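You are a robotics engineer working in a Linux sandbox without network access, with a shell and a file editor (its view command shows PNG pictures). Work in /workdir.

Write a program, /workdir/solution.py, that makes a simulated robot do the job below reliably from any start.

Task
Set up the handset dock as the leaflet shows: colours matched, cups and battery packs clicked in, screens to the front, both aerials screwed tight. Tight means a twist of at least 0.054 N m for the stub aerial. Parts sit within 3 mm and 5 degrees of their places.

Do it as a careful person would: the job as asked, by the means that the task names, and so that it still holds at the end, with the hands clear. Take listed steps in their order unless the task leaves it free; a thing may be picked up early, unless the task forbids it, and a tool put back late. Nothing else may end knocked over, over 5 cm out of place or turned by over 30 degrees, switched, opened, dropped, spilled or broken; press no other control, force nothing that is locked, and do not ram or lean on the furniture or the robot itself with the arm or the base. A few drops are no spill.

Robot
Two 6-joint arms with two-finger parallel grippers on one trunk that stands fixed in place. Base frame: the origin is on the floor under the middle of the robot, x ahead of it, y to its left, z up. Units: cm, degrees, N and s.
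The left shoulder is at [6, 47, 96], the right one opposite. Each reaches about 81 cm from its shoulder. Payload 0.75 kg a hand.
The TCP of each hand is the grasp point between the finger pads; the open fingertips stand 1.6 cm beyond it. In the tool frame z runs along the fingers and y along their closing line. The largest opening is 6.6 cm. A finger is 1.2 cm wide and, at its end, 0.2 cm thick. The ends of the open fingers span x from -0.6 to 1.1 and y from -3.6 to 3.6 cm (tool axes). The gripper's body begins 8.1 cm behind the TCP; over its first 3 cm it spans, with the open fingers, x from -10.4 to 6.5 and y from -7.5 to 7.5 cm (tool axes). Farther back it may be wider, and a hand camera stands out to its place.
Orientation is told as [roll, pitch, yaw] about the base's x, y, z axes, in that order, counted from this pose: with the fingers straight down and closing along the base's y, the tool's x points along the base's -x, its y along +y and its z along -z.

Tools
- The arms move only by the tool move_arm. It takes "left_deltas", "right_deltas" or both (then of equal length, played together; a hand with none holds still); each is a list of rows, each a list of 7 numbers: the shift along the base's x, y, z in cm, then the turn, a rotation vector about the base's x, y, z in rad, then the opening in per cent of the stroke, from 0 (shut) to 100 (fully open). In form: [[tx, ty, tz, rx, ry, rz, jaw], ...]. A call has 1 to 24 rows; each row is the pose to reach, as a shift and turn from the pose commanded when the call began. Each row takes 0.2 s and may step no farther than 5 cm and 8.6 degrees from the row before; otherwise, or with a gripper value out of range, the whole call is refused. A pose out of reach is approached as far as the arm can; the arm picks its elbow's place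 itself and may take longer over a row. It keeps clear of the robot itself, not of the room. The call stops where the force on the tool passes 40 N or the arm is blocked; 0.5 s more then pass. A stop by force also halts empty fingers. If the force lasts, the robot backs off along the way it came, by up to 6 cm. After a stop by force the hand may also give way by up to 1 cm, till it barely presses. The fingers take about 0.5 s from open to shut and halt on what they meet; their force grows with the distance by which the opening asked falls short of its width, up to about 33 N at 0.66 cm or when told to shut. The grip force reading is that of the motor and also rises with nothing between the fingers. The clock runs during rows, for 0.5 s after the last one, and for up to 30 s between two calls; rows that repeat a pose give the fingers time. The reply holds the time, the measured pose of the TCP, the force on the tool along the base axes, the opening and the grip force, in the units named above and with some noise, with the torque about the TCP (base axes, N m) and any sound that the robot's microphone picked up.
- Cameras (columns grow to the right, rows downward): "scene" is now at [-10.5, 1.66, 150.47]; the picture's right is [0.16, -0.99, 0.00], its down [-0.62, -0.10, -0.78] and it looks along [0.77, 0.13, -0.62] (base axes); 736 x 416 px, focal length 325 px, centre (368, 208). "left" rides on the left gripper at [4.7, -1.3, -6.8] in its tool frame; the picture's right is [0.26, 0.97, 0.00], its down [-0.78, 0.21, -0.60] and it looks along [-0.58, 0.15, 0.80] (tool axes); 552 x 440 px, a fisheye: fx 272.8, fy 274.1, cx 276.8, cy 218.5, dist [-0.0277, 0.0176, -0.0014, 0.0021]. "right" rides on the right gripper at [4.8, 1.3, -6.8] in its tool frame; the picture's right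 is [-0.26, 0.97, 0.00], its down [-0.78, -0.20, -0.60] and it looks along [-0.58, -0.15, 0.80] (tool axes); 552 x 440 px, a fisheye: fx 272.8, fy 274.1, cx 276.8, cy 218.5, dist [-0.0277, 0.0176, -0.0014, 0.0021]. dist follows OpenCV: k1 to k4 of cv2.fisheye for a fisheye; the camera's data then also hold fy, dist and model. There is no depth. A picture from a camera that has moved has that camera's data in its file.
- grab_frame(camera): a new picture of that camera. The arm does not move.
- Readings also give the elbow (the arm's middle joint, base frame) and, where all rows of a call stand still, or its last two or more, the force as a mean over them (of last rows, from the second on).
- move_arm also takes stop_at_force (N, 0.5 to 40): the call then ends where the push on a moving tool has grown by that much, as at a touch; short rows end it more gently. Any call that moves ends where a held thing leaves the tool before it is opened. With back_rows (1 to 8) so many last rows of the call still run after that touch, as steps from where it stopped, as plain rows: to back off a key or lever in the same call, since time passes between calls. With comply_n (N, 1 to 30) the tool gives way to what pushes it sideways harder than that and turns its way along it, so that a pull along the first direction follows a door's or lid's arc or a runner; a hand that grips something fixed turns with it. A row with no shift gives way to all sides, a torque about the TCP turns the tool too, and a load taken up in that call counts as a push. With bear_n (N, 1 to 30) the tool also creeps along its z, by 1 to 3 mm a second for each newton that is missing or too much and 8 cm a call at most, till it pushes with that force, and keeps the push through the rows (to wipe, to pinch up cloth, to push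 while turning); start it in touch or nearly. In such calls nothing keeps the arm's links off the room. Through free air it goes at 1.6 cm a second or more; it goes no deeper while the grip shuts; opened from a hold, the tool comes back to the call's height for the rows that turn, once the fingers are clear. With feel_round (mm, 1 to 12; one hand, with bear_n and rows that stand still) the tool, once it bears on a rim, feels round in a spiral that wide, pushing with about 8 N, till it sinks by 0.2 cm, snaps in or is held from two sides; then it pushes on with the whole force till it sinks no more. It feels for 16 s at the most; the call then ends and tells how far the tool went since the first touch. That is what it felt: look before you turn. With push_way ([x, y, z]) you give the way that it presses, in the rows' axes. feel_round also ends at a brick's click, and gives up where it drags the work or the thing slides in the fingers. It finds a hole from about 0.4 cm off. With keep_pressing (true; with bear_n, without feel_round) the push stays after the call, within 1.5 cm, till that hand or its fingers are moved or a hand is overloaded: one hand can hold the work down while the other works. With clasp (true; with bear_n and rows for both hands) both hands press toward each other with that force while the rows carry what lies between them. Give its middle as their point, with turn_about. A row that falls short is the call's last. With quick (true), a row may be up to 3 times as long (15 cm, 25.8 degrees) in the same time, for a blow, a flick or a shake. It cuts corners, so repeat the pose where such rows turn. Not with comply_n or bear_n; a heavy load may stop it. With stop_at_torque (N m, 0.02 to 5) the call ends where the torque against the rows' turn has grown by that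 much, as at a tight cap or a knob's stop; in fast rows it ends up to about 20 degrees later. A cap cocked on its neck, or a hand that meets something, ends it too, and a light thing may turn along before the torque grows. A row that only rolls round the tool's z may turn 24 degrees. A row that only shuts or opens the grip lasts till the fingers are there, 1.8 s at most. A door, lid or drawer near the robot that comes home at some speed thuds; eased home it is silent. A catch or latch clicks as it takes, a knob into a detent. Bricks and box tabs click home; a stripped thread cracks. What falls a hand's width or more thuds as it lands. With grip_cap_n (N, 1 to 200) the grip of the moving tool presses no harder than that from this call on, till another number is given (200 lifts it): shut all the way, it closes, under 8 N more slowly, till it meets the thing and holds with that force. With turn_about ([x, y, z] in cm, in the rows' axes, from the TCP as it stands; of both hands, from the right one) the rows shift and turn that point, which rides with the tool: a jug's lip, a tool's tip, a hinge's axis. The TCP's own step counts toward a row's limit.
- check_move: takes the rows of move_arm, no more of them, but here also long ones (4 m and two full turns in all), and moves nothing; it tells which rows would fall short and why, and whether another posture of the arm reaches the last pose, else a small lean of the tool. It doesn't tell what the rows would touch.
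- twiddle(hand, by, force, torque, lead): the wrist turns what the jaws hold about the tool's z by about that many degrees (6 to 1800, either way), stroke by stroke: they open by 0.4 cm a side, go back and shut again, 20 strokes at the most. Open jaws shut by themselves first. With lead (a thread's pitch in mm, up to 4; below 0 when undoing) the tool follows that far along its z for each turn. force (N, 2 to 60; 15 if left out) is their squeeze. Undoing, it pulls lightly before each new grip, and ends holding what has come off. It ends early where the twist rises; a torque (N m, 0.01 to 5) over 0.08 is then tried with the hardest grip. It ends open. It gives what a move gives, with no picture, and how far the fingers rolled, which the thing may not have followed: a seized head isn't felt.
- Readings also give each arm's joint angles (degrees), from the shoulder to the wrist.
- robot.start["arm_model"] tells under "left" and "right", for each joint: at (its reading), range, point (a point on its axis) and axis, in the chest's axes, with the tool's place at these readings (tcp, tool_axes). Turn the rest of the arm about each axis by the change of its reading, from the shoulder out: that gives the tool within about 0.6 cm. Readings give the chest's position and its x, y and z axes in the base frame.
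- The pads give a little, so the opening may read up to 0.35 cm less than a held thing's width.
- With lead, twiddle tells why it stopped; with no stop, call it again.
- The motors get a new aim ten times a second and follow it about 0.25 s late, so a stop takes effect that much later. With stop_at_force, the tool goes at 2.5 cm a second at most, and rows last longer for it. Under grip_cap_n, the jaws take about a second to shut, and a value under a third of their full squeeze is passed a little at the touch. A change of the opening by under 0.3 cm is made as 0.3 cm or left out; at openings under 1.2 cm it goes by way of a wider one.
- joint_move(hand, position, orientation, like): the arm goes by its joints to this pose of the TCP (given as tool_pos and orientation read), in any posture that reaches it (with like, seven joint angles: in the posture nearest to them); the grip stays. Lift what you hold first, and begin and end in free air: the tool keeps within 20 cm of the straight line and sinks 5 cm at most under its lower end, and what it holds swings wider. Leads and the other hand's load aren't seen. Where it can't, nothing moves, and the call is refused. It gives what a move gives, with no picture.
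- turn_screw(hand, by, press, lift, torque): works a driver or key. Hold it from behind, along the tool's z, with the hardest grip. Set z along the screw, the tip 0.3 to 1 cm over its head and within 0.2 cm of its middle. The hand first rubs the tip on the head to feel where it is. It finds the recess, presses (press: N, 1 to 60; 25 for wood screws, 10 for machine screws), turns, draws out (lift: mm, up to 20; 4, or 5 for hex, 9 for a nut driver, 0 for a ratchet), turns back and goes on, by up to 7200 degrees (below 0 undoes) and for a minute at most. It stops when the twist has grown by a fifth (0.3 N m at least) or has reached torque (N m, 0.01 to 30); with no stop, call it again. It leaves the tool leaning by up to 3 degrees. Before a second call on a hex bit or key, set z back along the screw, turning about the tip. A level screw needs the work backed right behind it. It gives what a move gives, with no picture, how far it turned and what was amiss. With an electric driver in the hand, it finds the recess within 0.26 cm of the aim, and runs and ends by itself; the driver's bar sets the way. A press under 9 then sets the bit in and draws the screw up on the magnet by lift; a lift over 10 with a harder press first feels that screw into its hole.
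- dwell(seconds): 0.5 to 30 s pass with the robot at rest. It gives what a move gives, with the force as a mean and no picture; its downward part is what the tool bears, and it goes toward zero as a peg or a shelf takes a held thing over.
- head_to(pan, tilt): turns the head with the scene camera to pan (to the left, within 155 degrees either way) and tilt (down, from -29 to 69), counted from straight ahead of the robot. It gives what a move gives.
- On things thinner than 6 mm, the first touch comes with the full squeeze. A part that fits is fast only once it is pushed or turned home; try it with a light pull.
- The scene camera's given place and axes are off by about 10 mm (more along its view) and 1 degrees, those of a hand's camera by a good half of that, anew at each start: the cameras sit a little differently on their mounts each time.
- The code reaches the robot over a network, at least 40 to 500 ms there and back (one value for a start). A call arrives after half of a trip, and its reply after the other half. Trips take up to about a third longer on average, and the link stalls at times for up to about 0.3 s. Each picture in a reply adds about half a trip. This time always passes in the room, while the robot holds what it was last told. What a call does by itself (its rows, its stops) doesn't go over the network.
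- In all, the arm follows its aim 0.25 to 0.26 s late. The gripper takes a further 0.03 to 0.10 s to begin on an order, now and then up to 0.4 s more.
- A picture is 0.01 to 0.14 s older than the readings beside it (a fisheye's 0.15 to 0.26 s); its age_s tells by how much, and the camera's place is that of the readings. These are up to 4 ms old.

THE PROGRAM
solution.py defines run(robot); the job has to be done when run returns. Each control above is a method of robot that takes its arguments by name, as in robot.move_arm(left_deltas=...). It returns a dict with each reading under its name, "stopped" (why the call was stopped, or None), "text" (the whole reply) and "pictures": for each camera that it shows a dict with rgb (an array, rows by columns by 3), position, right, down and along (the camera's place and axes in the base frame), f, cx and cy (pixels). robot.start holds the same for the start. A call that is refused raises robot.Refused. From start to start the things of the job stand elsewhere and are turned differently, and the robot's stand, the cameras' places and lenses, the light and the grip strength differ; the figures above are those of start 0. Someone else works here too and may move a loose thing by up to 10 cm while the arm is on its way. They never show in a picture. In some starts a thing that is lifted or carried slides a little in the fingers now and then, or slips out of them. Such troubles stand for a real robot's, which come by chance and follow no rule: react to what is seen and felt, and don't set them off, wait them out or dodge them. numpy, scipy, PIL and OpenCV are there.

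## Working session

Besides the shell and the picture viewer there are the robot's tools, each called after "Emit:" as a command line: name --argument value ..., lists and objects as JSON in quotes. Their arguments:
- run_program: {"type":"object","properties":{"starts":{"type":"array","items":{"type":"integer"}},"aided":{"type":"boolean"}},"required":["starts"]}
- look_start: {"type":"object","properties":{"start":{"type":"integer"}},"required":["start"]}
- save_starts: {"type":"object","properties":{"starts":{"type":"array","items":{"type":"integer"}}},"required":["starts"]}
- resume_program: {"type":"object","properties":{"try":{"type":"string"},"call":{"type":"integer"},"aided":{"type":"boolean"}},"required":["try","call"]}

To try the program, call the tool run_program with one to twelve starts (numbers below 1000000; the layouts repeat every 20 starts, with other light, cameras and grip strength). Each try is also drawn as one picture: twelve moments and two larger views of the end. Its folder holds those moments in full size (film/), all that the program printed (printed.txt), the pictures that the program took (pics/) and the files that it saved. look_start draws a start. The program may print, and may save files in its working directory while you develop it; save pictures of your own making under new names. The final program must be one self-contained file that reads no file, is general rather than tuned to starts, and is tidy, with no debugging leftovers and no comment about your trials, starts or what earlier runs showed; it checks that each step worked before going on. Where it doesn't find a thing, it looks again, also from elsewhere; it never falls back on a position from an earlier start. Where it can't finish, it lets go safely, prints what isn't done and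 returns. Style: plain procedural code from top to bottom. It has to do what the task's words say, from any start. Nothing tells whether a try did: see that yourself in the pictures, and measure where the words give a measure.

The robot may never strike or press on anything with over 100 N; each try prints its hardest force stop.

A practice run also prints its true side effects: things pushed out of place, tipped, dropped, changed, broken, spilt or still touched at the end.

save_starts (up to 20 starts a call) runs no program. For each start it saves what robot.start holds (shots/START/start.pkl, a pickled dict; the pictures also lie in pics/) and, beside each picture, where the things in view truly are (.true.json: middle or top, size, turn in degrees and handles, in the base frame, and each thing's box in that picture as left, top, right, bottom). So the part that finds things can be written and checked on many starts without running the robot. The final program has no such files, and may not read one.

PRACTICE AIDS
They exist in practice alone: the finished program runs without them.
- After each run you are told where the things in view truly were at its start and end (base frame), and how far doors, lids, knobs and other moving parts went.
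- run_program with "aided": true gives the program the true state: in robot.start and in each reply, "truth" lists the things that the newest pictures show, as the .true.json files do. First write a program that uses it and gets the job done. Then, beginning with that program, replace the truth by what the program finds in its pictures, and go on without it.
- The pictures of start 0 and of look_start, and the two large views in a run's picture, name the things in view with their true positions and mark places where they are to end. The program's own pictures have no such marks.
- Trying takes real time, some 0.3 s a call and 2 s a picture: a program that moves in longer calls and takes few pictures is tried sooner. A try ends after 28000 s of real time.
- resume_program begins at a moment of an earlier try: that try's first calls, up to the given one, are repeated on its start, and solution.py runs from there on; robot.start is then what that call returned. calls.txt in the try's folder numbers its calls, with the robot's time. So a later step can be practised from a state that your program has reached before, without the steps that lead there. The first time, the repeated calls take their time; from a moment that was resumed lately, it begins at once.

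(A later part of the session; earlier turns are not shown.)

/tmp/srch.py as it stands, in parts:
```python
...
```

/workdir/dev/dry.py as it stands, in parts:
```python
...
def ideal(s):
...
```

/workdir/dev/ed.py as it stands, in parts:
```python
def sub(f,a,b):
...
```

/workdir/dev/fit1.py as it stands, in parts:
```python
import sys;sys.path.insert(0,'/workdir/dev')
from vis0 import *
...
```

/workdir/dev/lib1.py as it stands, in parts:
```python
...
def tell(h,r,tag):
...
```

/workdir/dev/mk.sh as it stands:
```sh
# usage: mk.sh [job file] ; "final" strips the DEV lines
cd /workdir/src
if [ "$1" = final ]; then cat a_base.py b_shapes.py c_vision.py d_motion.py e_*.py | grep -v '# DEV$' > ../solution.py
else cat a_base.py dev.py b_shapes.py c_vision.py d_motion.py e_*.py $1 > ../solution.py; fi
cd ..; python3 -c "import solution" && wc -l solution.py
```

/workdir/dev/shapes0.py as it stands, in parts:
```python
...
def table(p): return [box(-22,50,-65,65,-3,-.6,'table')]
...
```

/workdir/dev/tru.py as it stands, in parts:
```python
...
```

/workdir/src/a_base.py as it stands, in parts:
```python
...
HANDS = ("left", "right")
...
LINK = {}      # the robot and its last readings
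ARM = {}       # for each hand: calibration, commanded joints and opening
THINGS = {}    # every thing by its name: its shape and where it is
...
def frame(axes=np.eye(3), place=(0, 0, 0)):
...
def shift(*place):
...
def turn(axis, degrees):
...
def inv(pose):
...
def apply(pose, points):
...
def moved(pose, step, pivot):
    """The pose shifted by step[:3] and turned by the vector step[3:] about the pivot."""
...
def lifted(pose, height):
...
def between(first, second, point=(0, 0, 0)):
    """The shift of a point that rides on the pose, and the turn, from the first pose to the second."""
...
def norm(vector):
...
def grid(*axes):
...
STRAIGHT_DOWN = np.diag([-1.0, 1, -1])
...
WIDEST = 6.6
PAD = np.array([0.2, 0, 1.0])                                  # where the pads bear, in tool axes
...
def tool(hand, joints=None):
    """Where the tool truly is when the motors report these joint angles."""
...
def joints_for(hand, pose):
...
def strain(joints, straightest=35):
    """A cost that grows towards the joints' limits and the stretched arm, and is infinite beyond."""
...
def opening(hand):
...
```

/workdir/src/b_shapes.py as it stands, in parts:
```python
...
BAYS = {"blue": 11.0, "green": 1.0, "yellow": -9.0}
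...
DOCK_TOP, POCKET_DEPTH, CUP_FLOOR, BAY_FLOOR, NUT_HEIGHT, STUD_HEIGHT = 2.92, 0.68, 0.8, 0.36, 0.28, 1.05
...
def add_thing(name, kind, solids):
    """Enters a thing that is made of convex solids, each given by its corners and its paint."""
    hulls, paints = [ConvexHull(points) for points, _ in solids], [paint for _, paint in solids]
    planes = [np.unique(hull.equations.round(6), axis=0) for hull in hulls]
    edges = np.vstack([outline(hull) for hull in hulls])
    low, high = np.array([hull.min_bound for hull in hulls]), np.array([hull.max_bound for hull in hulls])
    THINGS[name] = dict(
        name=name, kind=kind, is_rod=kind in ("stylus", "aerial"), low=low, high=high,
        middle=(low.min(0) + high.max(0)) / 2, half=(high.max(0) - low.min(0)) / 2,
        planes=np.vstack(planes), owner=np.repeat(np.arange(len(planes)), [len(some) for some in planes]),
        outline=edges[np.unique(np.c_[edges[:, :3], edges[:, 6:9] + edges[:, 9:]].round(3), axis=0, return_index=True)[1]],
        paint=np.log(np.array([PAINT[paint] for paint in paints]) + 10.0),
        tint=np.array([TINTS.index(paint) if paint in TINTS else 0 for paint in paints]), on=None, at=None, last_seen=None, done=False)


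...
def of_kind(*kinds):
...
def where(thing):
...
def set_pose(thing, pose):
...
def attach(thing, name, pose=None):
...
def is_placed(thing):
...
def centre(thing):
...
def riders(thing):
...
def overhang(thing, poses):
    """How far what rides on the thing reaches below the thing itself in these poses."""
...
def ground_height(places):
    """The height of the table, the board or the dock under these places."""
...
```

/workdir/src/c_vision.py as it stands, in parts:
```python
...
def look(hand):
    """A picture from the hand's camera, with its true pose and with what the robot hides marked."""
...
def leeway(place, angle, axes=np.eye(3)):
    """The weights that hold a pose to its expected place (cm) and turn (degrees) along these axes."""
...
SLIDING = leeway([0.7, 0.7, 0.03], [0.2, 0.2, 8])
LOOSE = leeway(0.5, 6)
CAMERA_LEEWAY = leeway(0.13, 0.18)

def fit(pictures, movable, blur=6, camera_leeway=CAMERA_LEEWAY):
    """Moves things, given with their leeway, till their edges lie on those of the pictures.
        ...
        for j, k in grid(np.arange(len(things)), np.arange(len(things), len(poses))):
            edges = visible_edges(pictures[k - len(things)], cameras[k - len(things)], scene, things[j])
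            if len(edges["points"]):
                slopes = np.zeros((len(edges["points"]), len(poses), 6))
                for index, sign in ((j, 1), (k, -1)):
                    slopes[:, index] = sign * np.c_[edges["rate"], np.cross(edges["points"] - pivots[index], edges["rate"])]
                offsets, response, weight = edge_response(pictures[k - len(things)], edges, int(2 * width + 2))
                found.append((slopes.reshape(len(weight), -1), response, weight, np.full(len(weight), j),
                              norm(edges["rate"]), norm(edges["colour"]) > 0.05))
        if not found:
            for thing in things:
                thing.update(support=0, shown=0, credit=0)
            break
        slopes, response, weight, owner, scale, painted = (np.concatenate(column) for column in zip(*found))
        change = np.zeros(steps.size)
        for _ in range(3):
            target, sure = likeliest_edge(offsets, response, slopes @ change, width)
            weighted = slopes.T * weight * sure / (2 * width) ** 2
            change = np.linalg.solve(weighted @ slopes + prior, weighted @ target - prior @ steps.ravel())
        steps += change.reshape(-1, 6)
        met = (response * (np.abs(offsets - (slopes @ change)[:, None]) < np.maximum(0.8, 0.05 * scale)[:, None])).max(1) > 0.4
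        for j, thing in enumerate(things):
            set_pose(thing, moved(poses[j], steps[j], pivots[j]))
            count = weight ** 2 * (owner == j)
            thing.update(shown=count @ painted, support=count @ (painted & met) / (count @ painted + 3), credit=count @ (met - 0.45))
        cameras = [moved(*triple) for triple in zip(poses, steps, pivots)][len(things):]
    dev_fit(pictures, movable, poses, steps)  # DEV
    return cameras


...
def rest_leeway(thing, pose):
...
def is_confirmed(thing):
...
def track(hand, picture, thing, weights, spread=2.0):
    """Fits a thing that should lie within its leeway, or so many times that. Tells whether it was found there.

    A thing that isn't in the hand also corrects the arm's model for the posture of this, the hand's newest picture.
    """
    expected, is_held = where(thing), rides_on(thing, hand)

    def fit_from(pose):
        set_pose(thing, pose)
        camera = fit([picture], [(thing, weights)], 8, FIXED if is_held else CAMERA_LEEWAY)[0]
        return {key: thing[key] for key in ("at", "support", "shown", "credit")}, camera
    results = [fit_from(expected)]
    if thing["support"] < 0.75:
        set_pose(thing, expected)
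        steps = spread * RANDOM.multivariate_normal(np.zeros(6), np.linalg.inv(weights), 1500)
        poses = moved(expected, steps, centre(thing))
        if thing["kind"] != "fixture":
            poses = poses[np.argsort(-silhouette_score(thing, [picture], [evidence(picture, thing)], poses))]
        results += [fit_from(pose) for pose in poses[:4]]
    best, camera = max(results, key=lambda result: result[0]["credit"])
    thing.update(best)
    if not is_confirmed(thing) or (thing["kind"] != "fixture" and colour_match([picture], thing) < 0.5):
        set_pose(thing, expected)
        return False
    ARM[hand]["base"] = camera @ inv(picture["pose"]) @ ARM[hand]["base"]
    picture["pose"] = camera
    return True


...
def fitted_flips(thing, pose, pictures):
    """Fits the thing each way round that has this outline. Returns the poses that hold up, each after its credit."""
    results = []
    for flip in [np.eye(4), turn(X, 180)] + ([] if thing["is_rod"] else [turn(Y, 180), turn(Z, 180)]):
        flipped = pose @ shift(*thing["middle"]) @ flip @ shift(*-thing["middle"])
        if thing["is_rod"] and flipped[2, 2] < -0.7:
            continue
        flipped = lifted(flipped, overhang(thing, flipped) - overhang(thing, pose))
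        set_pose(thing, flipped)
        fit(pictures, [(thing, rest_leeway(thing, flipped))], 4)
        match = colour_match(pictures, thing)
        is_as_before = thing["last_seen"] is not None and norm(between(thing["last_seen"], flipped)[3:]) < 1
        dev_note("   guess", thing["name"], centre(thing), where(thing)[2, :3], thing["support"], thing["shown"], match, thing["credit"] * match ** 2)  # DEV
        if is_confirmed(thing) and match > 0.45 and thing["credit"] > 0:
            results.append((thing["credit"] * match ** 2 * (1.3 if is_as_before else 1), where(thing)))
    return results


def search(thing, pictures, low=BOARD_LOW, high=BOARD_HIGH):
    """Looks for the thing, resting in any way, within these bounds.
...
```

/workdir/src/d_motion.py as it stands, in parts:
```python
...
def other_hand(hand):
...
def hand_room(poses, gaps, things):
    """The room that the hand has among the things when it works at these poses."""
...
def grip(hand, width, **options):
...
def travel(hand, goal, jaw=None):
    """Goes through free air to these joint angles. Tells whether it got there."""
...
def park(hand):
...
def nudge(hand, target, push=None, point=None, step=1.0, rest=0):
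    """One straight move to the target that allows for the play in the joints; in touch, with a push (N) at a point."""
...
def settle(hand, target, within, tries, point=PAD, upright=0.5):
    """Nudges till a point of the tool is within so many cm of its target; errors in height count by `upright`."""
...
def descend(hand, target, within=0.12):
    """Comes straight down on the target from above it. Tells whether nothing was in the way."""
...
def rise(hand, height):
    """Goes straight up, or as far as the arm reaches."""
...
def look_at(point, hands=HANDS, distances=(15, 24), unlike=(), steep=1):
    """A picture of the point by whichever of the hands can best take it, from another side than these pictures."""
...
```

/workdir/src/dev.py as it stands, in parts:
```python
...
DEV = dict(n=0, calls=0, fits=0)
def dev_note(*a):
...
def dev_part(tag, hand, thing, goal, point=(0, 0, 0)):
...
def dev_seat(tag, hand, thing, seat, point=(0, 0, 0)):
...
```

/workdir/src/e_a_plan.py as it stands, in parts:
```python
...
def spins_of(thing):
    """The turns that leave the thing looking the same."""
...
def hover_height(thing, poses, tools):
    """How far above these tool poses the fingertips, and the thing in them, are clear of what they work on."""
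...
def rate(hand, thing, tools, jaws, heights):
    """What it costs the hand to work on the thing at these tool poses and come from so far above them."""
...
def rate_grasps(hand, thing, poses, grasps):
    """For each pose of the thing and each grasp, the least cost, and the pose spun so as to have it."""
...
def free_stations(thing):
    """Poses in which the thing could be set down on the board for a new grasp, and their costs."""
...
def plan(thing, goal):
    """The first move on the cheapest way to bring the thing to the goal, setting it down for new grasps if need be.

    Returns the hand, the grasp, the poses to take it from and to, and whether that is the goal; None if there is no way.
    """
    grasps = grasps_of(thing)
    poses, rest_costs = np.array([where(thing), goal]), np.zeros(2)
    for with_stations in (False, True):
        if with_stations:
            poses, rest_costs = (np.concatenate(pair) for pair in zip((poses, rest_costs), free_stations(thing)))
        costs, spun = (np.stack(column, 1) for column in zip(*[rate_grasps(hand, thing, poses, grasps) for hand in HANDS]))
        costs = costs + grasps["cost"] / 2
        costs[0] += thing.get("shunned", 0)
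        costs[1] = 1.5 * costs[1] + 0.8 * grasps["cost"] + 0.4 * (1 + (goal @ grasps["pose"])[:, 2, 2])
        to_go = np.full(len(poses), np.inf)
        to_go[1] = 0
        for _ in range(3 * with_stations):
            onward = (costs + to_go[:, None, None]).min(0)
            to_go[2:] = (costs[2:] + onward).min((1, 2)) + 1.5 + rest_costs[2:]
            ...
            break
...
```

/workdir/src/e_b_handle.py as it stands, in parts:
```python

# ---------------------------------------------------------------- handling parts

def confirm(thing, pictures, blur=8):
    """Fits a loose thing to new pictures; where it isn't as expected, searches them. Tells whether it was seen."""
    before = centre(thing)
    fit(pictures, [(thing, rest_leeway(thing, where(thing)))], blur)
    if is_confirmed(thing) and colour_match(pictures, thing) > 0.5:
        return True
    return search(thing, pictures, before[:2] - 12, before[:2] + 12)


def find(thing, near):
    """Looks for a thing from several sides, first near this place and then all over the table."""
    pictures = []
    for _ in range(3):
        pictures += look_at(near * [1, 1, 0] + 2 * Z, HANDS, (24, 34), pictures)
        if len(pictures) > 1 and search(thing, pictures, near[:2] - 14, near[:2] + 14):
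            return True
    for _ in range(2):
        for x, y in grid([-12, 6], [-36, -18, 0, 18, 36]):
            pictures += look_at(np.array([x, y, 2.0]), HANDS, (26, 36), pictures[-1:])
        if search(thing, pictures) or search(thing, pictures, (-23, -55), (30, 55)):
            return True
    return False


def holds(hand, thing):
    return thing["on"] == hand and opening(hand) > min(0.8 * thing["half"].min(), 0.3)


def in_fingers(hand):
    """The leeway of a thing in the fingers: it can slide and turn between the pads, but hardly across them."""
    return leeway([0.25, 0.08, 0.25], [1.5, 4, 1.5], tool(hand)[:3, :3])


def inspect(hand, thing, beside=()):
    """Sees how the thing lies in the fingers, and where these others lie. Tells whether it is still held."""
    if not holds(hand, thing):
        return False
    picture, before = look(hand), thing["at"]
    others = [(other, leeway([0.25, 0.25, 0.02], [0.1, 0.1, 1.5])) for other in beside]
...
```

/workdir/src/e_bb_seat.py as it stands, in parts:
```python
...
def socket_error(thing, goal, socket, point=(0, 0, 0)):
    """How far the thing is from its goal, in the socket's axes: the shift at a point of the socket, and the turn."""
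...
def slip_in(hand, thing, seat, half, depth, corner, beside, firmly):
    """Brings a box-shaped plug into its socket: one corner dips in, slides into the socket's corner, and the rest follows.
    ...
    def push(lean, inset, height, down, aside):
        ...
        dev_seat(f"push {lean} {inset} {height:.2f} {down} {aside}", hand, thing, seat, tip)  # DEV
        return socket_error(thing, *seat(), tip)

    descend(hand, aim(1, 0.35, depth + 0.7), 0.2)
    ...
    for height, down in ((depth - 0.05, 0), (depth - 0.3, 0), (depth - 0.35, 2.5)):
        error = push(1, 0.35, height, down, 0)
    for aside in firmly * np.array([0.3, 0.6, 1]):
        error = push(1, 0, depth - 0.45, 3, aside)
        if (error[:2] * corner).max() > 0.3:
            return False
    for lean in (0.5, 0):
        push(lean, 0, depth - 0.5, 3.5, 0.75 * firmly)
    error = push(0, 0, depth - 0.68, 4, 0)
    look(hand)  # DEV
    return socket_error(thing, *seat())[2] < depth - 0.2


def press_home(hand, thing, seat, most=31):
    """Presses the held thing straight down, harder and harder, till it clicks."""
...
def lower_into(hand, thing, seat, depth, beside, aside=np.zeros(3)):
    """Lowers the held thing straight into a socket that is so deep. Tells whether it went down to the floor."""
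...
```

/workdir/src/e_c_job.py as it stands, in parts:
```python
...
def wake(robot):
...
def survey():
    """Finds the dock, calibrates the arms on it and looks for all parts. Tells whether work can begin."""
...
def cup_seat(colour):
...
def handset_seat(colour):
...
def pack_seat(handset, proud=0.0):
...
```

```bash
cd /workdir; cat > /tmp/e.py <<'E'
import sys;sys.path.insert(0,'/workdir/dev')
from ed import *
f='c_vision.py'
sub(f,'''norm(edges["rate"]), norm(edges["colour"]) > 0.05))''','''norm(edges["rate"]), norm(edges["colour"]) > 0.05, edges["length"]))''')
sub(f,'scale, painted = (','scale, painted, length = (')
sub(f,'''            count = weight ** 2 * (owner == j)
            thing.update(shown=count @ painted, support=count @ (painted & met) / (count @ painted + 3), credit=count @ (met - 0.45))
''','''            count = weight ** 2 * painted * (owner == j)
            thing.update(shown=count.sum(), support=count @ met / (count.sum() + 3),
                         credit=count @ (met - 0.45) + (0.9 * length * ~painted * (owner == j)) @ (met - 0.3))
''')
sub(f,'''Tells whether it was found there.

    A thing that isn't in the hand''','''

    Returns whether it was found there, or None if too little of it is in view to tell.
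    A thing that isn't in the hand''')
sub(f,'or so many times that. \n','or so many times that.\n')
sub(f,'''    if thing["support"] < 0.75:
''','''    if thing["shown"] <= 15:
        set_pose(thing, expected)
        return None
    if thing["support"] < 0.75:
''')
f='e_a_plan.py'
sub(f,'''        costs[0] += thing.get("shunned", 0)
''','''        for pose in thing["failed"]:
            costs[:2] += 0.6 * (norm((grasps["pose"] - pose).reshape(-1, 16)) < 0.5)
''')
sub('b_shapes.py','last_seen=None, done=False)','last_seen=None, failed=[], done=False)')
open('/workdir/src/e_b_handle.py','w').write('''

# ---------------------------------------------------------------- handling parts

def forget(thing):
    if is_placed(thing):
        thing["last_seen"] = where(thing)
    thing.update(on=None, at=None)
    dev_note("FORGET", thing["name"])  # DEV


def find(thing):
    """Looks for a thing from several sides, first where it was last seen and then all over the table."""
    forget(thing)
    near = np.zeros(2) if thing["last_seen"] is None else apply(thing["last_seen"], thing["middle"])[:2]
    pictures, margin = [], 0
    for _ in range(4):
        if margin < 0.25:
            pictures += look_at(np.r_[near, 2], HANDS, (22, 32), pictures)
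            margin = search(thing, pictures, near - 14, near + 14) if len(pictures) > 1 else 0
            near = centre(thing)[:2] if margin else near
    for _ in range(2):
        if not margin:
            for x, y in grid([-12, 8], [-36, -18, 0, 18, 36]):
                pictures += look_at(np.array([x, y, 2.0]), HANDS, (26, 36), pictures[-1:])
            margin = search(thing, pictures) or search(thing, pictures, (-23, -55), (30, 55))
    dev_note("FOUND", thing["name"], margin, margin and centre(thing), margin and where(thing)[2, :3])  # DEV
    for rider in riders(thing) if margin else ():
        before = rider["at"]
        fit(sorted(pictures, key=lambda picture: norm(picture["pose"][:3, 3] - centre(thing)))[:4], [(rider, leeway(0.2, 2))], 4)
        rider["at"] = before
        if centre(rider)[2] < ground_height(centre(rider)) or (rider["shown"] > 40 and not is_confirmed(rider)):
            forget(rider)
    return margin > 0


def holds(hand, thing):
    return thing["on"] == hand and opening(hand) > min(0.8 * thing["half"].min(), 0.3)


def inspect(hand, thing, beside=()):
    """Sees how the thing lies in the fingers, and where these others lie. Tells whether all are about as expected."""
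    if not holds(hand, thing):
        return False
    picture = look(hand)
    if track(hand, picture, thing, leeway([0.25, 0.08, 0.25], [1.5, 4, 1.5], tool(hand)[:3, :3]), 3.5) is False:
        return False
    for other in beside:
        is_fixture = other["kind"] == "fixture"
        if track(hand, picture, other, DOCK_LEEWAY if is_fixture else SLIDING) is False and not is_fixture:
            forget(other)
            return False
    return True


def pick(hand, thing, grasp):
    """Takes the thing with this grasp and lifts it. Tells whether the hand then holds it."""
    planned = where(thing) @ grasp["pose"]
    height = hover_height(thing, where(thing), planned)
    park(other_hand(hand))
    if not travel(hand, joints_for(hand, lifted(planned, height)), grasp["jaw"]):
        return False
    for is_down in (False, True):
        if track(hand, look(hand), thing, rest_leeway(thing, where(thing)), 1 if is_down else 3) is False:
            forget(thing)
            break
        target = min(where(thing) @ spins_of(thing) @ grasp["pose"], key=lambda pose: norm(between(planned, pose)[3:]))
        error = between(planned, target, PAD)
        if norm(error[:3]) > (0.6 if is_down else 1.0) or norm(error[3:]) > 0.2:
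            break
        planned = target
        if not is_down and not descend(hand, lifted(target, 0.1), 0.2):
            thing["failed"].append(grasp["pose"])
            break
        if is_down:
            settle(hand, target, 0.13, 5, upright=0.7)
            grip(hand, 0, grip_cap_n=200)
            if abs(opening(hand) + 0.1 - grasp["width"]) > 0.35:
                thing["failed"].append(grasp["pose"])
                grip(hand, grasp["jaw"])
                break
            error, across = between(target, tool(hand), PAD), tool(hand)[:3, 1]
            error = np.r_[across * (error[:3] @ across), error[3:] - across * (error[3:] @ across)]
            attach(thing, hand, moved(target @ inv(grasp["pose"]), error, apply(target, PAD)))
            rise(hand, height)
            return True
    dev_note("NOPICK", thing["name"], opening(hand))  # DEV
    rise(hand, planned[2, 3] + height - tool(hand)[2, 3])
    return False


def carry(hand, thing, pose):
    """Brings the held thing over this pose. Tells whether it got there with it."""
    target = pose @ inv(thing["at"])
    height = hover_height(thing, pose, target)
    for share in (1, 1, 0.85, 0.7):
        joints = joints_for(hand, lifted(target, share * height))
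        if holds(hand, thing) and np.isfinite(strain(joints, 20)) and travel(hand, joints):
            return holds(hand, thing)
    return False


def let_go(hand, thing, jaw, onto=None):
    """Eases the hand, opens it and draws it up."""
    nudge(hand, tool(hand), push=np.zeros(3))
    height = hover_height(thing, where(thing), tool(hand))
    attach(thing, onto)
    grip(hand, jaw)
    rise(hand, height)


def put_down(hand, thing, pose, jaw):
    """Sets the held thing, which hangs over this pose, down in it."""
    target = pose @ inv(thing["at"])
    descend(hand, lifted(target, 0.3), 0.25)
    settle(hand, lifted(target, 0.4), 0.2, 3, apply(inv(target), apply(pose, thing["middle"]) * [1, 1, 0]))
    for depth in (0, 0.15, 0.4, 0.7):
        before = tool(hand)[2, 3] - target[2, 3]
        nudge(hand, lifted(target, -depth), push=np.zeros(3))
        dev_part("down", hand, thing, pose)  # DEV
        after = tool(hand)[2, 3] - target[2, 3]
        if after < -0.1 or (depth > 0 and before - 0.03 < after < 0.3):
            break
    was_held = holds(hand, thing)
    let_go(hand, thing, jaw)
    set_pose(thing, shift(*(centre(thing) - apply(pose, thing["middle"])) * [1, 1, 0]) @ pose)
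    if not was_held:
        forget(thing)


def set_aside(hand, thing, jaw):
    """Frees the hand: sets the thing down on the board if it is still held, and else notes that it is lost."""
    dev_note("ASIDE", thing["name"], opening(hand))  # DEV
    if holds(hand, thing):
        poses, costs = free_stations(thing)
        grasp = dict(pose=inv(thing["at"])[None], jaw=np.array([jaw]))
        rated, spun = rate_grasps(hand, thing, poses, grasp)
        costs = costs + rated[:, 0] + 0.2 * norm((spun[:, 0] - where(thing))[:, :3, :3].reshape(-1, 9))
        if np.isfinite(costs).any() and carry(hand, thing, spun[costs.argmin(), 0]):
            inspect(hand, thing)
            put_down(hand, thing, spun[costs.argmin(), 0], jaw)
            return
    forget(thing)
    grip(hand, WIDEST)


def fetch(thing, goal_of, beside):
    """Brings a loose thing over its goal. Returns the hand that holds it there and the grasp, or None."""
    for _ in range(12):
        if not all(is_placed(other) or find(other) for other in [thing, *beside]):
            return None
        goal = goal_of()
        move = None if goal is None else plan(thing, goal)
        if move is None:
            return None
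        hand, grasp, start, stop, is_goal = move
        set_pose(thing, start)
        if not pick(hand, thing, grasp):
            continue
        if not carry(hand, thing, stop) or not inspect(hand, thing, beside if is_goal else ()):
            set_aside(hand, thing, grasp["jaw"])
        elif is_goal:
            return hand, grasp, stop
        else:
            put_down(hand, thing, stop, grasp["jaw"])
    return None
''')
sub('c_vision.py','LOOSE = leeway(0.5, 6)','LOOSE = leeway(0.5, 6)\nDOCK_LEEWAY = leeway([0.2, 0.2, 0.01], [0.05, 0.05, 1])')
sub('c_vision.py','''    for flip in [np.eye(4), turn(X, 180)] + ([] if thing["is_rod"] else [turn(Y, 180), turn(Z, 180)]):
        flipped = pose @ shift(*thing["middle"]) @ flip @ shift(*-thing["middle"])
        if thing["is_rod"] and flipped[2, 2] < -0.7:
            continue
        flipped = lifted(flipped, overhang(thing, flipped) - overhang(thing, pose))
        set_pose''','''    flips = [np.eye(4), turn(X, 180)] + ([] if thing["is_rod"] else [turn(Y, 180), turn(Z, 180)])
    poses = lifted(pose, -overhang(thing, pose)) @ shift(*thing["middle"]) @ flips @ shift(*-thing["middle"])
    for flipped in [*poses, *[lifted(low, overhang(thing, low)) for low in poses if overhang(thing, low) > 0.3]]:
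        if thing["is_rod"] and flipped[2, 2] < -0.7:
            continue
        set_pose''')
sub('e_bb_seat.py','''        error = push(1, 0.35, height, down, 0)
    for aside in firmly * np.array([0.3, 0.6, 1]):
        error = push(1, 0, depth - 0.45, 3, aside)
        if (error[:2] * corner).max() > 0.3:
            return False
''','''        push(1, 0.35, height, down, 0)
    for aside in firmly * np.array([0.3, 0.6, 1]):
        push(1, 0, depth - 0.45, 3, aside)
''')
sub('e_bb_seat.py','''    error = push(0, 0, depth - 0.68, 4, 0)
    look(hand)  # DEV
''','''    push(0, 0, depth - 0.68, 4, 0)
''')
sub('e_bb_seat.py','''        return socket_error(thing, *seat(), tip)
''','')
E
python3 /tmp/e.py; cat > src/x_2.py <<'E'


CORNERS = np.array([(1, 1), (-1, -1), (1, -1), (-1, 1)])


def toward_shoulder(hand, socket):
    return np.sign(apply(inv(socket), ARM[hand]["base"][:3, 3])[:2])


def fit_cup(colour):
    cup, dock = THINGS[colour + " cup"], THINGS["dock"]

    def seat():
        return cup_seat(colour), cup_seat(colour)
    held = fetch(cup, lambda: cup_seat(colour), [dock])
    if held is None:
        return False
    hand, grasp, _ = held
    for attempt in range(4):
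        corner = toward_shoulder(hand, seat()[1]) * CORNERS[attempt]
        dev_note("ATTEMPT", cup["name"], hand, attempt, corner)
        if slip_in(hand, cup, seat, np.array([1.9, 3.1]), POCKET_DEPTH, corner, [dock], 2.6):
            clicked = press_home(hand, cup, seat)
            dev_note("CLICK" if clicked else "NOCLICK")
            if clicked:
                break
        rise(hand, 3)
    let_go(hand, cup, grasp["jaw"], "dock")
    set_pose(cup, cup_seat(colour))
    cup["done"] = True
    look(hand)


def lay_pack(handset, pack):
    def seat():
        return pack_seat(handset), pack_seat(handset) @ turn(Y, 90)
    held = fetch(pack, lambda: pack_seat(handset, 0.4), [handset])
    if held is None:
        return False
    hand, grasp, _ = held
    for attempt in range(4):
        corner = toward_shoulder(hand, seat()[1]) * CORNERS[attempt]
        dev_note("ATTEMPT", pack["name"], hand, attempt, corner)
        if slip_in(hand, pack, seat, np.array([3.02, 1.8]), 1.3 - BAY_FLOOR, corner, [handset], 1.0):
            break
        rise(hand, 3)
    inspect(hand, pack, [handset])
    dev_seat("END", hand, pack, seat)
    let_go(hand, pack, grasp["jaw"], handset["name"])
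    picture = look(hand)
    set_pose(pack, pack_seat(handset, 0.45))
    track(hand, picture, handset, SLIDING)
    track(hand, picture, pack, leeway(0.2, 3))
    dev_seat("LEFT", hand, pack, seat)
    set_pose(pack, pack_seat(handset, 0.45))


def stand_handset(colour):
    handset, dock = THINGS[colour + " handset"], THINGS["dock"]

    def seat():
        return handset_seat(colour), handset_seat(colour)
    held = fetch(handset, lambda: handset_seat(colour), [dock])
    if held is None:
        return False
    hand, grasp, _ = held
    for attempt in range(4):
        dev_note("ATTEMPT", handset["name"], hand, attempt)
        if lower_into(hand, handset, seat, 3.4, [dock]):
            break
        rise(hand, 3)
    inspect(hand, handset, [dock])
    dev_seat("END", hand, handset, seat)
    let_go(hand, handset, grasp["jaw"], "dock")
    track(hand, look(hand), handset, leeway([0.3, 0.2, 0.2], [1.5, 3, 2]))
    dev_seat("LEFT", hand, handset, seat)
    set_pose(handset, handset_seat(colour))


def pinches():
    """Tool poses, in a handset's axes, that take it together with its pack, and their costs."""
    roll, pitch, flip, y, z = grid(np.arange(-60, 61, 5), np.arange(-20, 21, 2.5), [-90, 90], [-0.8, 0, 0.8], [0, 0.8, 1.6]).T
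    poses = frame(place=np.c_[np.full(len(y), 0.55), y, 7.21 + z]) @ turn(X, roll) @ turn(Y, pitch) @ turn(Z, flip)
    return poses @ frame(STRAIGHT_DOWN) @ shift(*-PAD), (pitch / 10) ** 2 + 0.4 * (y ** 2 + z ** 2)


def best_pinch(handset):
    poses, costs = pinches()
    tools = where(handset) @ poses
    own = hand_room(tools, np.full(len(tools), WIDEST), [handset] + riders(handset))
    heights = hover_height(handset, where(handset), tools)
    costs = np.array([rate(hand, handset, tools, np.full(len(tools), WIDEST), heights) for hand in HANDS]) + costs + np.where(own > 0.25, (1 - own) ** 2, np.inf)
    side, k = np.unravel_index(costs.argmin(), costs.shape)
    dev_note("pinch", handset["name"], HANDS[side], costs.min(), poses[k][:3, 2], apply(poses[k], PAD), np.degrees(joints_for(HANDS[side], tools[k])).round())
    return (HANDS[side], poses[k], heights[k]) if np.isfinite(costs.min()) else None


def click_pack(colour):
    handset = THINGS[colour + " handset"]
    best = best_pinch(handset)
    if best is None:
        return False
    hand, pose, height = best
    park(other_hand(hand))
    travel(hand, joints_for(hand, lifted(where(handset) @ pose, height)), WIDEST)
    picture = look(hand)
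    track(hand, picture, THINGS["dock"], DOCK_LEEWAY)
    track(hand, picture, handset, leeway([0.3, 0.15, 0.05], [1, 3, 2]))
    dev_part("handset", hand, handset, handset_seat(colour))
    target = where(handset) @ pose
    dev_note("down", descend(hand, target, 0.25), settle(hand, target, 0.2, 4))
    look(hand)
    clicks = LINK["clicks"]
    grip(hand, 4.6)
    for cap in (10, 200):
        grip(hand, 0, grip_cap_n=cap)
        dev_note("PINCH", cap, opening(hand), LINK["reading"][hand + "_finger_force"], LINK["clicks"] - clicks, between(target, tool(hand), PAD))
    look(hand)
    grip(hand, WIDEST)
    rise(hand, height)
    look(hand)
    set_pose(handset, handset_seat(colour))
    if LINK["clicks"] > clicks:
        set_pose(riders(handset)[0], pack_seat(handset))


def run(robot):
    wake(robot)
    if survey():
        for colour in ("green", "blue", "yellow"):
            fit_cup(colour)
        for colour, pack in zip(("green", "blue", "yellow"), of_kind("pack")):
            lay_pack(THINGS[colour + " handset"], pack)
            stand_handset(colour)
        for colour in ("green", "blue", "yellow"):
            click_pack(colour)
        for hand in HANDS:
            park(hand)
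        look("left")
E
sh dev/mk.sh x_2.py; cat > dev/dry2.py <<'E'
from dry import *
for s in map(int,sys.argv[1:]):
    open('log.txt','w');d=ideal(s)
    for c,n in zip(BAYS,'123'):
        attach(THINGS[c+' cup'],'dock',cup_seat(c));attach(THINGS[c+' handset'],'dock',handset_seat(c));attach(THINGS['pack '+n],c+' handset',pack_seat(THINGS[c+' handset'],.45))
    for c in BAYS: best_pinch(THINGS[c+' handset'])
    print(s,d[:2]);print(open('log.txt').read())
E
cd dev; python3 dry2.py 0 7 10 3 | cut -d']' -f2-
```

```text
1832 solution.py

 pinch blue handset left 0.04 [ 0.   -0.64 -0.77] [0.55 0.   7.21] [-23.  50.  58. -42.  62. -96.]
 pinch green handset left 5.34 [ 0.26 -0.41 -0.88] [0.55 0.8  8.81] [ -38.   55.   41.  -11.   58. -127.]
 pinch yellow handset right 0.07 [ 0.    0.82 -0.57] [0.55 0.   7.21] [ 23.  53.  58.  61.  59. -96.]


 pinch blue handset left 0.04 [ 0.   -0.64 -0.77] [0.55 0.   7.21] [-23.  50.  58. -42.  62. -96.]
 pinch green handset left 5.34 [ 0.26 -0.41 -0.88] [0.55 0.8  8.81] [ -38.   55.   41.  -11.   58. -127.]
 pinch yellow handset right 0.07 [ 0.    0.82 -0.57] [0.55 0.   7.21] [ 23.  53.  58.  61.  59. -96.]


 pinch blue handset left 0.0 [ 0.  0. -1.] [0.55 0.   7.21] [-36.  36.  73.   0.  71.  54.]
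 pinch green handset left 0.02 [ 0.   -0.17 -0.98] [0.55 0.   7.21] [ -41.   45.   58.   -8.   71. -129.]
 pinch yellow handset right 0.01 [ 0.    0.42 -0.91] [0.55 0.   7.21] [ 40.  44.  62.  22.  59. 121.]


 pinch blue handset left 0.0 [ 0.  0. -1.] [0.55 0.   7.21] [ -48.   42.   62.    0.   76. -138.]
 pinch green handset right 0.0 [ 0.    0.17 -0.98] [0.55 0.   7.21] [ 48.  43.  61.   7.  69. 136.]
 pinch yellow handset right 0.0 [ 0.  0. -1.] [0.55 0.   7.21] [ 43.  33.  78.   0.  69. 133.]
```

```bash
cd /workdir
sh dev/mk.sh x_2.py
```

```text
1832 solution.py
```

Emit:
run_program --starts '[0,10]' --aided true

```text
start 0: the program crashed; ended at 1317 s after 909 calls; force stops 3, the hardest at 44 N; side effects: none; picture: runs/017_start0/film.png
truly, at the start (base frame, cm): blue handset middle [59.0, 31.5, 76.9], turned -88.0 degrees; blue stylus middle [46.2, -34.9, 81.0], turned -90.0 degrees; green handset middle [59.0, 40.0, 76.9], turned -92.0 degrees; green stylus middle [46.2, -23.9, 81.0], turned -90.0 degrees; yellow handset middle [59.0, 23.0, 76.9], turned -89.0 degrees; yellow stylus middle [46.2, -29.4, 81.0], turned -90.0 degrees; blue cup middle [63.0, -34.0, 77.7], turned -86.0 degrees; battery pack middle [44.5, 26.0, 76.5], turned -93.0 degrees; green cup middle [63.0, -23.5, 77.7], turned -93.0 degrees; battery pack middle [44.5, 18.0, 76.5], turned -88.0 degrees; yellow cup middle [54.5, -29.5, 77.7], turned -88.0 degrees; battery pack middle [44.5, 10.0, 76.5], turned -86.0 degrees; stub aerial middle [53.5, -21.5, 80.2], turned -90.0 degrees; stub aerial middle [53.5, -37.5, 80.2], turned -90.0 degrees; dock board middle [53.0, 1.0, 76.4], turned -90.0 degrees; charging dock middle [56.5, 1.0, 77.6], turned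 -90.0 degrees
truly, at the end (base frame, cm): blue handset middle [56.4, 12.4, 85.2], turned 90.0 degrees; blue stylus middle [46.5, -34.3, 80.9], turned -94.0 degrees; green handset middle [56.3, 2.3, 85.2], turned 90.0 degrees; green stylus middle [46.5, -23.3, 80.9], turned -94.0 degrees; yellow handset middle [44.2, 6.7, 82.1], turned 180.0 degrees; yellow stylus middle [46.5, -28.8, 80.9], turned -92.0 degrees; blue cup middle [56.3, 12.3, 80.0], turned -90.0 degrees; battery pack middle [57.6, 2.3, 85.9], turned 90.0 degrees; green cup middle [56.3, 2.3, 80.0], turned -90.0 degrees; battery pack middle [57.7, 12.4, 85.9], turned 90.0 degrees; yellow cup middle [56.3, -7.7, 79.9], turned -89.0 degrees; battery pack middle [44.2, 8.4, 82.8], turned 180.0 degrees; stub aerial middle [53.5, -21.4, 80.2], turned -90.0 degrees; stub aerial middle [53.4, -37.4, 80.2], turned -90.0 degrees; charging dock middle [56.3, 1.3, 77.6], turned -90.0 degrees; dock board middle [53.0, 1.1, 76.4], turned -90.0 degrees
truly, parts that move: left drawer of the table slides from 0 (shut) to 310 (open) mm: 0 at the start, 0 to 0 on the way, 0 at the end; right drawer of the table slides from 0 (shut) to 310 (open) mm: 0 at the start, 0 to 0 on the way, 0 at the end; brown mailer left front ear turns from 90 (shut) to 0 (open) degrees: -0 at the start, -0 to -0 on the way, -0 at the end
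Traceback (most recent call last):
  File "solution.py", line 1829, in run
    click_pack(colour)
    ~~~~~~~~~~^^^^^^^^
  File "solution.py", line 1793, in click_pack
    best = best_pinch(handset)
  File "solution.py", line 1782, in best_pinch
    tools = where(handset) @ poses
            ~~~~~^^^^^^^^^
  File "solution.py", line 391, in where
    return anchor(thing["on"]) @ thing["at"]
           ~~~~~~~~~~~~~~~~~~~~^~~~~~~~~~~~~
ValueError: matmul: Input operand 1 does not have enough dimensions (has 0, gufunc core with signature (n?,k),(k,m?)->(n?,m?) requires 1)

start 10: the program ran to its end; ended at 917 s after 638 calls; force stops 0; side effects: none; picture: runs/017_start10/film.png
truly, at the start (base frame, cm): blue handset middle [49.0, 36.5, 76.9], turned -88.0 degrees; blue stylus middle [36.2, -29.9, 81.0], turned -90.0 degrees; green handset middle [49.0, 45.0, 76.9], turned -92.0 degrees; green stylus middle [36.2, -18.9, 81.0], turned -90.0 degrees; yellow handset middle [49.0, 28.0, 76.9], turned -89.0 degrees; yellow stylus middle [36.2, -24.4, 81.0], turned -90.0 degrees; blue cup middle [53.0, -29.0, 77.7], turned -86.0 degrees; battery pack middle [34.5, 31.0, 76.5], turned -93.0 degrees; green cup middle [53.0, -18.5, 77.7], turned -93.0 degrees; battery pack middle [34.5, 23.0, 76.5], turned -88.0 degrees; yellow cup middle [44.5, -24.5, 77.7], turned -88.0 degrees; battery pack middle [34.5, 15.0, 76.5], turned -86.0 degrees; stub aerial middle [43.5, -16.5, 80.2], turned -90.0 degrees; stub aerial middle [43.5, -32.5, 80.2], turned -90.0 degrees; charging dock middle [46.5, 6.0, 77.6], turned -90.0 degrees; dock board middle [43.0, 6.0, 76.4], turned -90.0 degrees
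truly, at the end (base frame, cm): blue handset middle [46.5, 17.0, 85.1], turned 90.0 degrees; blue stylus middle [36.5, -29.5, 80.9], turned -92.0 degrees; green handset middle [46.5, 7.0, 85.1], turned 90.0 degrees; green stylus middle [36.5, -18.5, 80.9], turned -92.0 degrees; yellow handset middle [46.5, -3.0, 85.1], turned 91.0 degrees; yellow stylus middle [36.5, -24.0, 80.9], turned -92.0 degrees; blue cup middle [46.4, 17.0, 79.9], turned -90.0 degrees; battery pack middle [47.8, 7.0, 85.8], turned 90.0 degrees; green cup middle [46.5, 7.0, 79.9], turned -91.0 degrees; battery pack middle [47.8, 17.0, 85.8], turned 90.0 degrees; yellow cup middle [46.5, -3.0, 79.9], turned -89.0 degrees; battery pack middle [47.8, -3.0, 85.8], turned 91.0 degrees; stub aerial middle [43.5, -16.5, 80.2], turned -90.0 degrees; stub aerial middle [43.5, -32.5, 80.2], turned -90.0 degrees; teal t-shirt middle [37.1, -53.6, 78.7], its own corners (two of the hem, then the upper outer ends) [[37.0, -61.6, 75.2], [36.0, -54.2, 75.1], [46.4, -48.7, 75.1], [28.8, -59.0, 75.1]], the middle of its top edge [38.4, -45.2, 75.5], 19% lying open; washcloth middle [58.0, -49.8, 77.2], its own corners [[56.9, -54.6, 75.3], [64.1, -45.8, 75.3], [54.6, -47.7, 78.9], [48.7, -56.8, 75.3]], 28% lying open
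truly, parts that move: left drawer of the table slides from 0 (shut) to 310 (open) mm: 0 at the start, 0 to 0 on the way, 0 at the end; right drawer of the table slides from 0 (shut) to 310 (open) mm: 0 at the start, 0 to 0 on the way, 0 at the end
```

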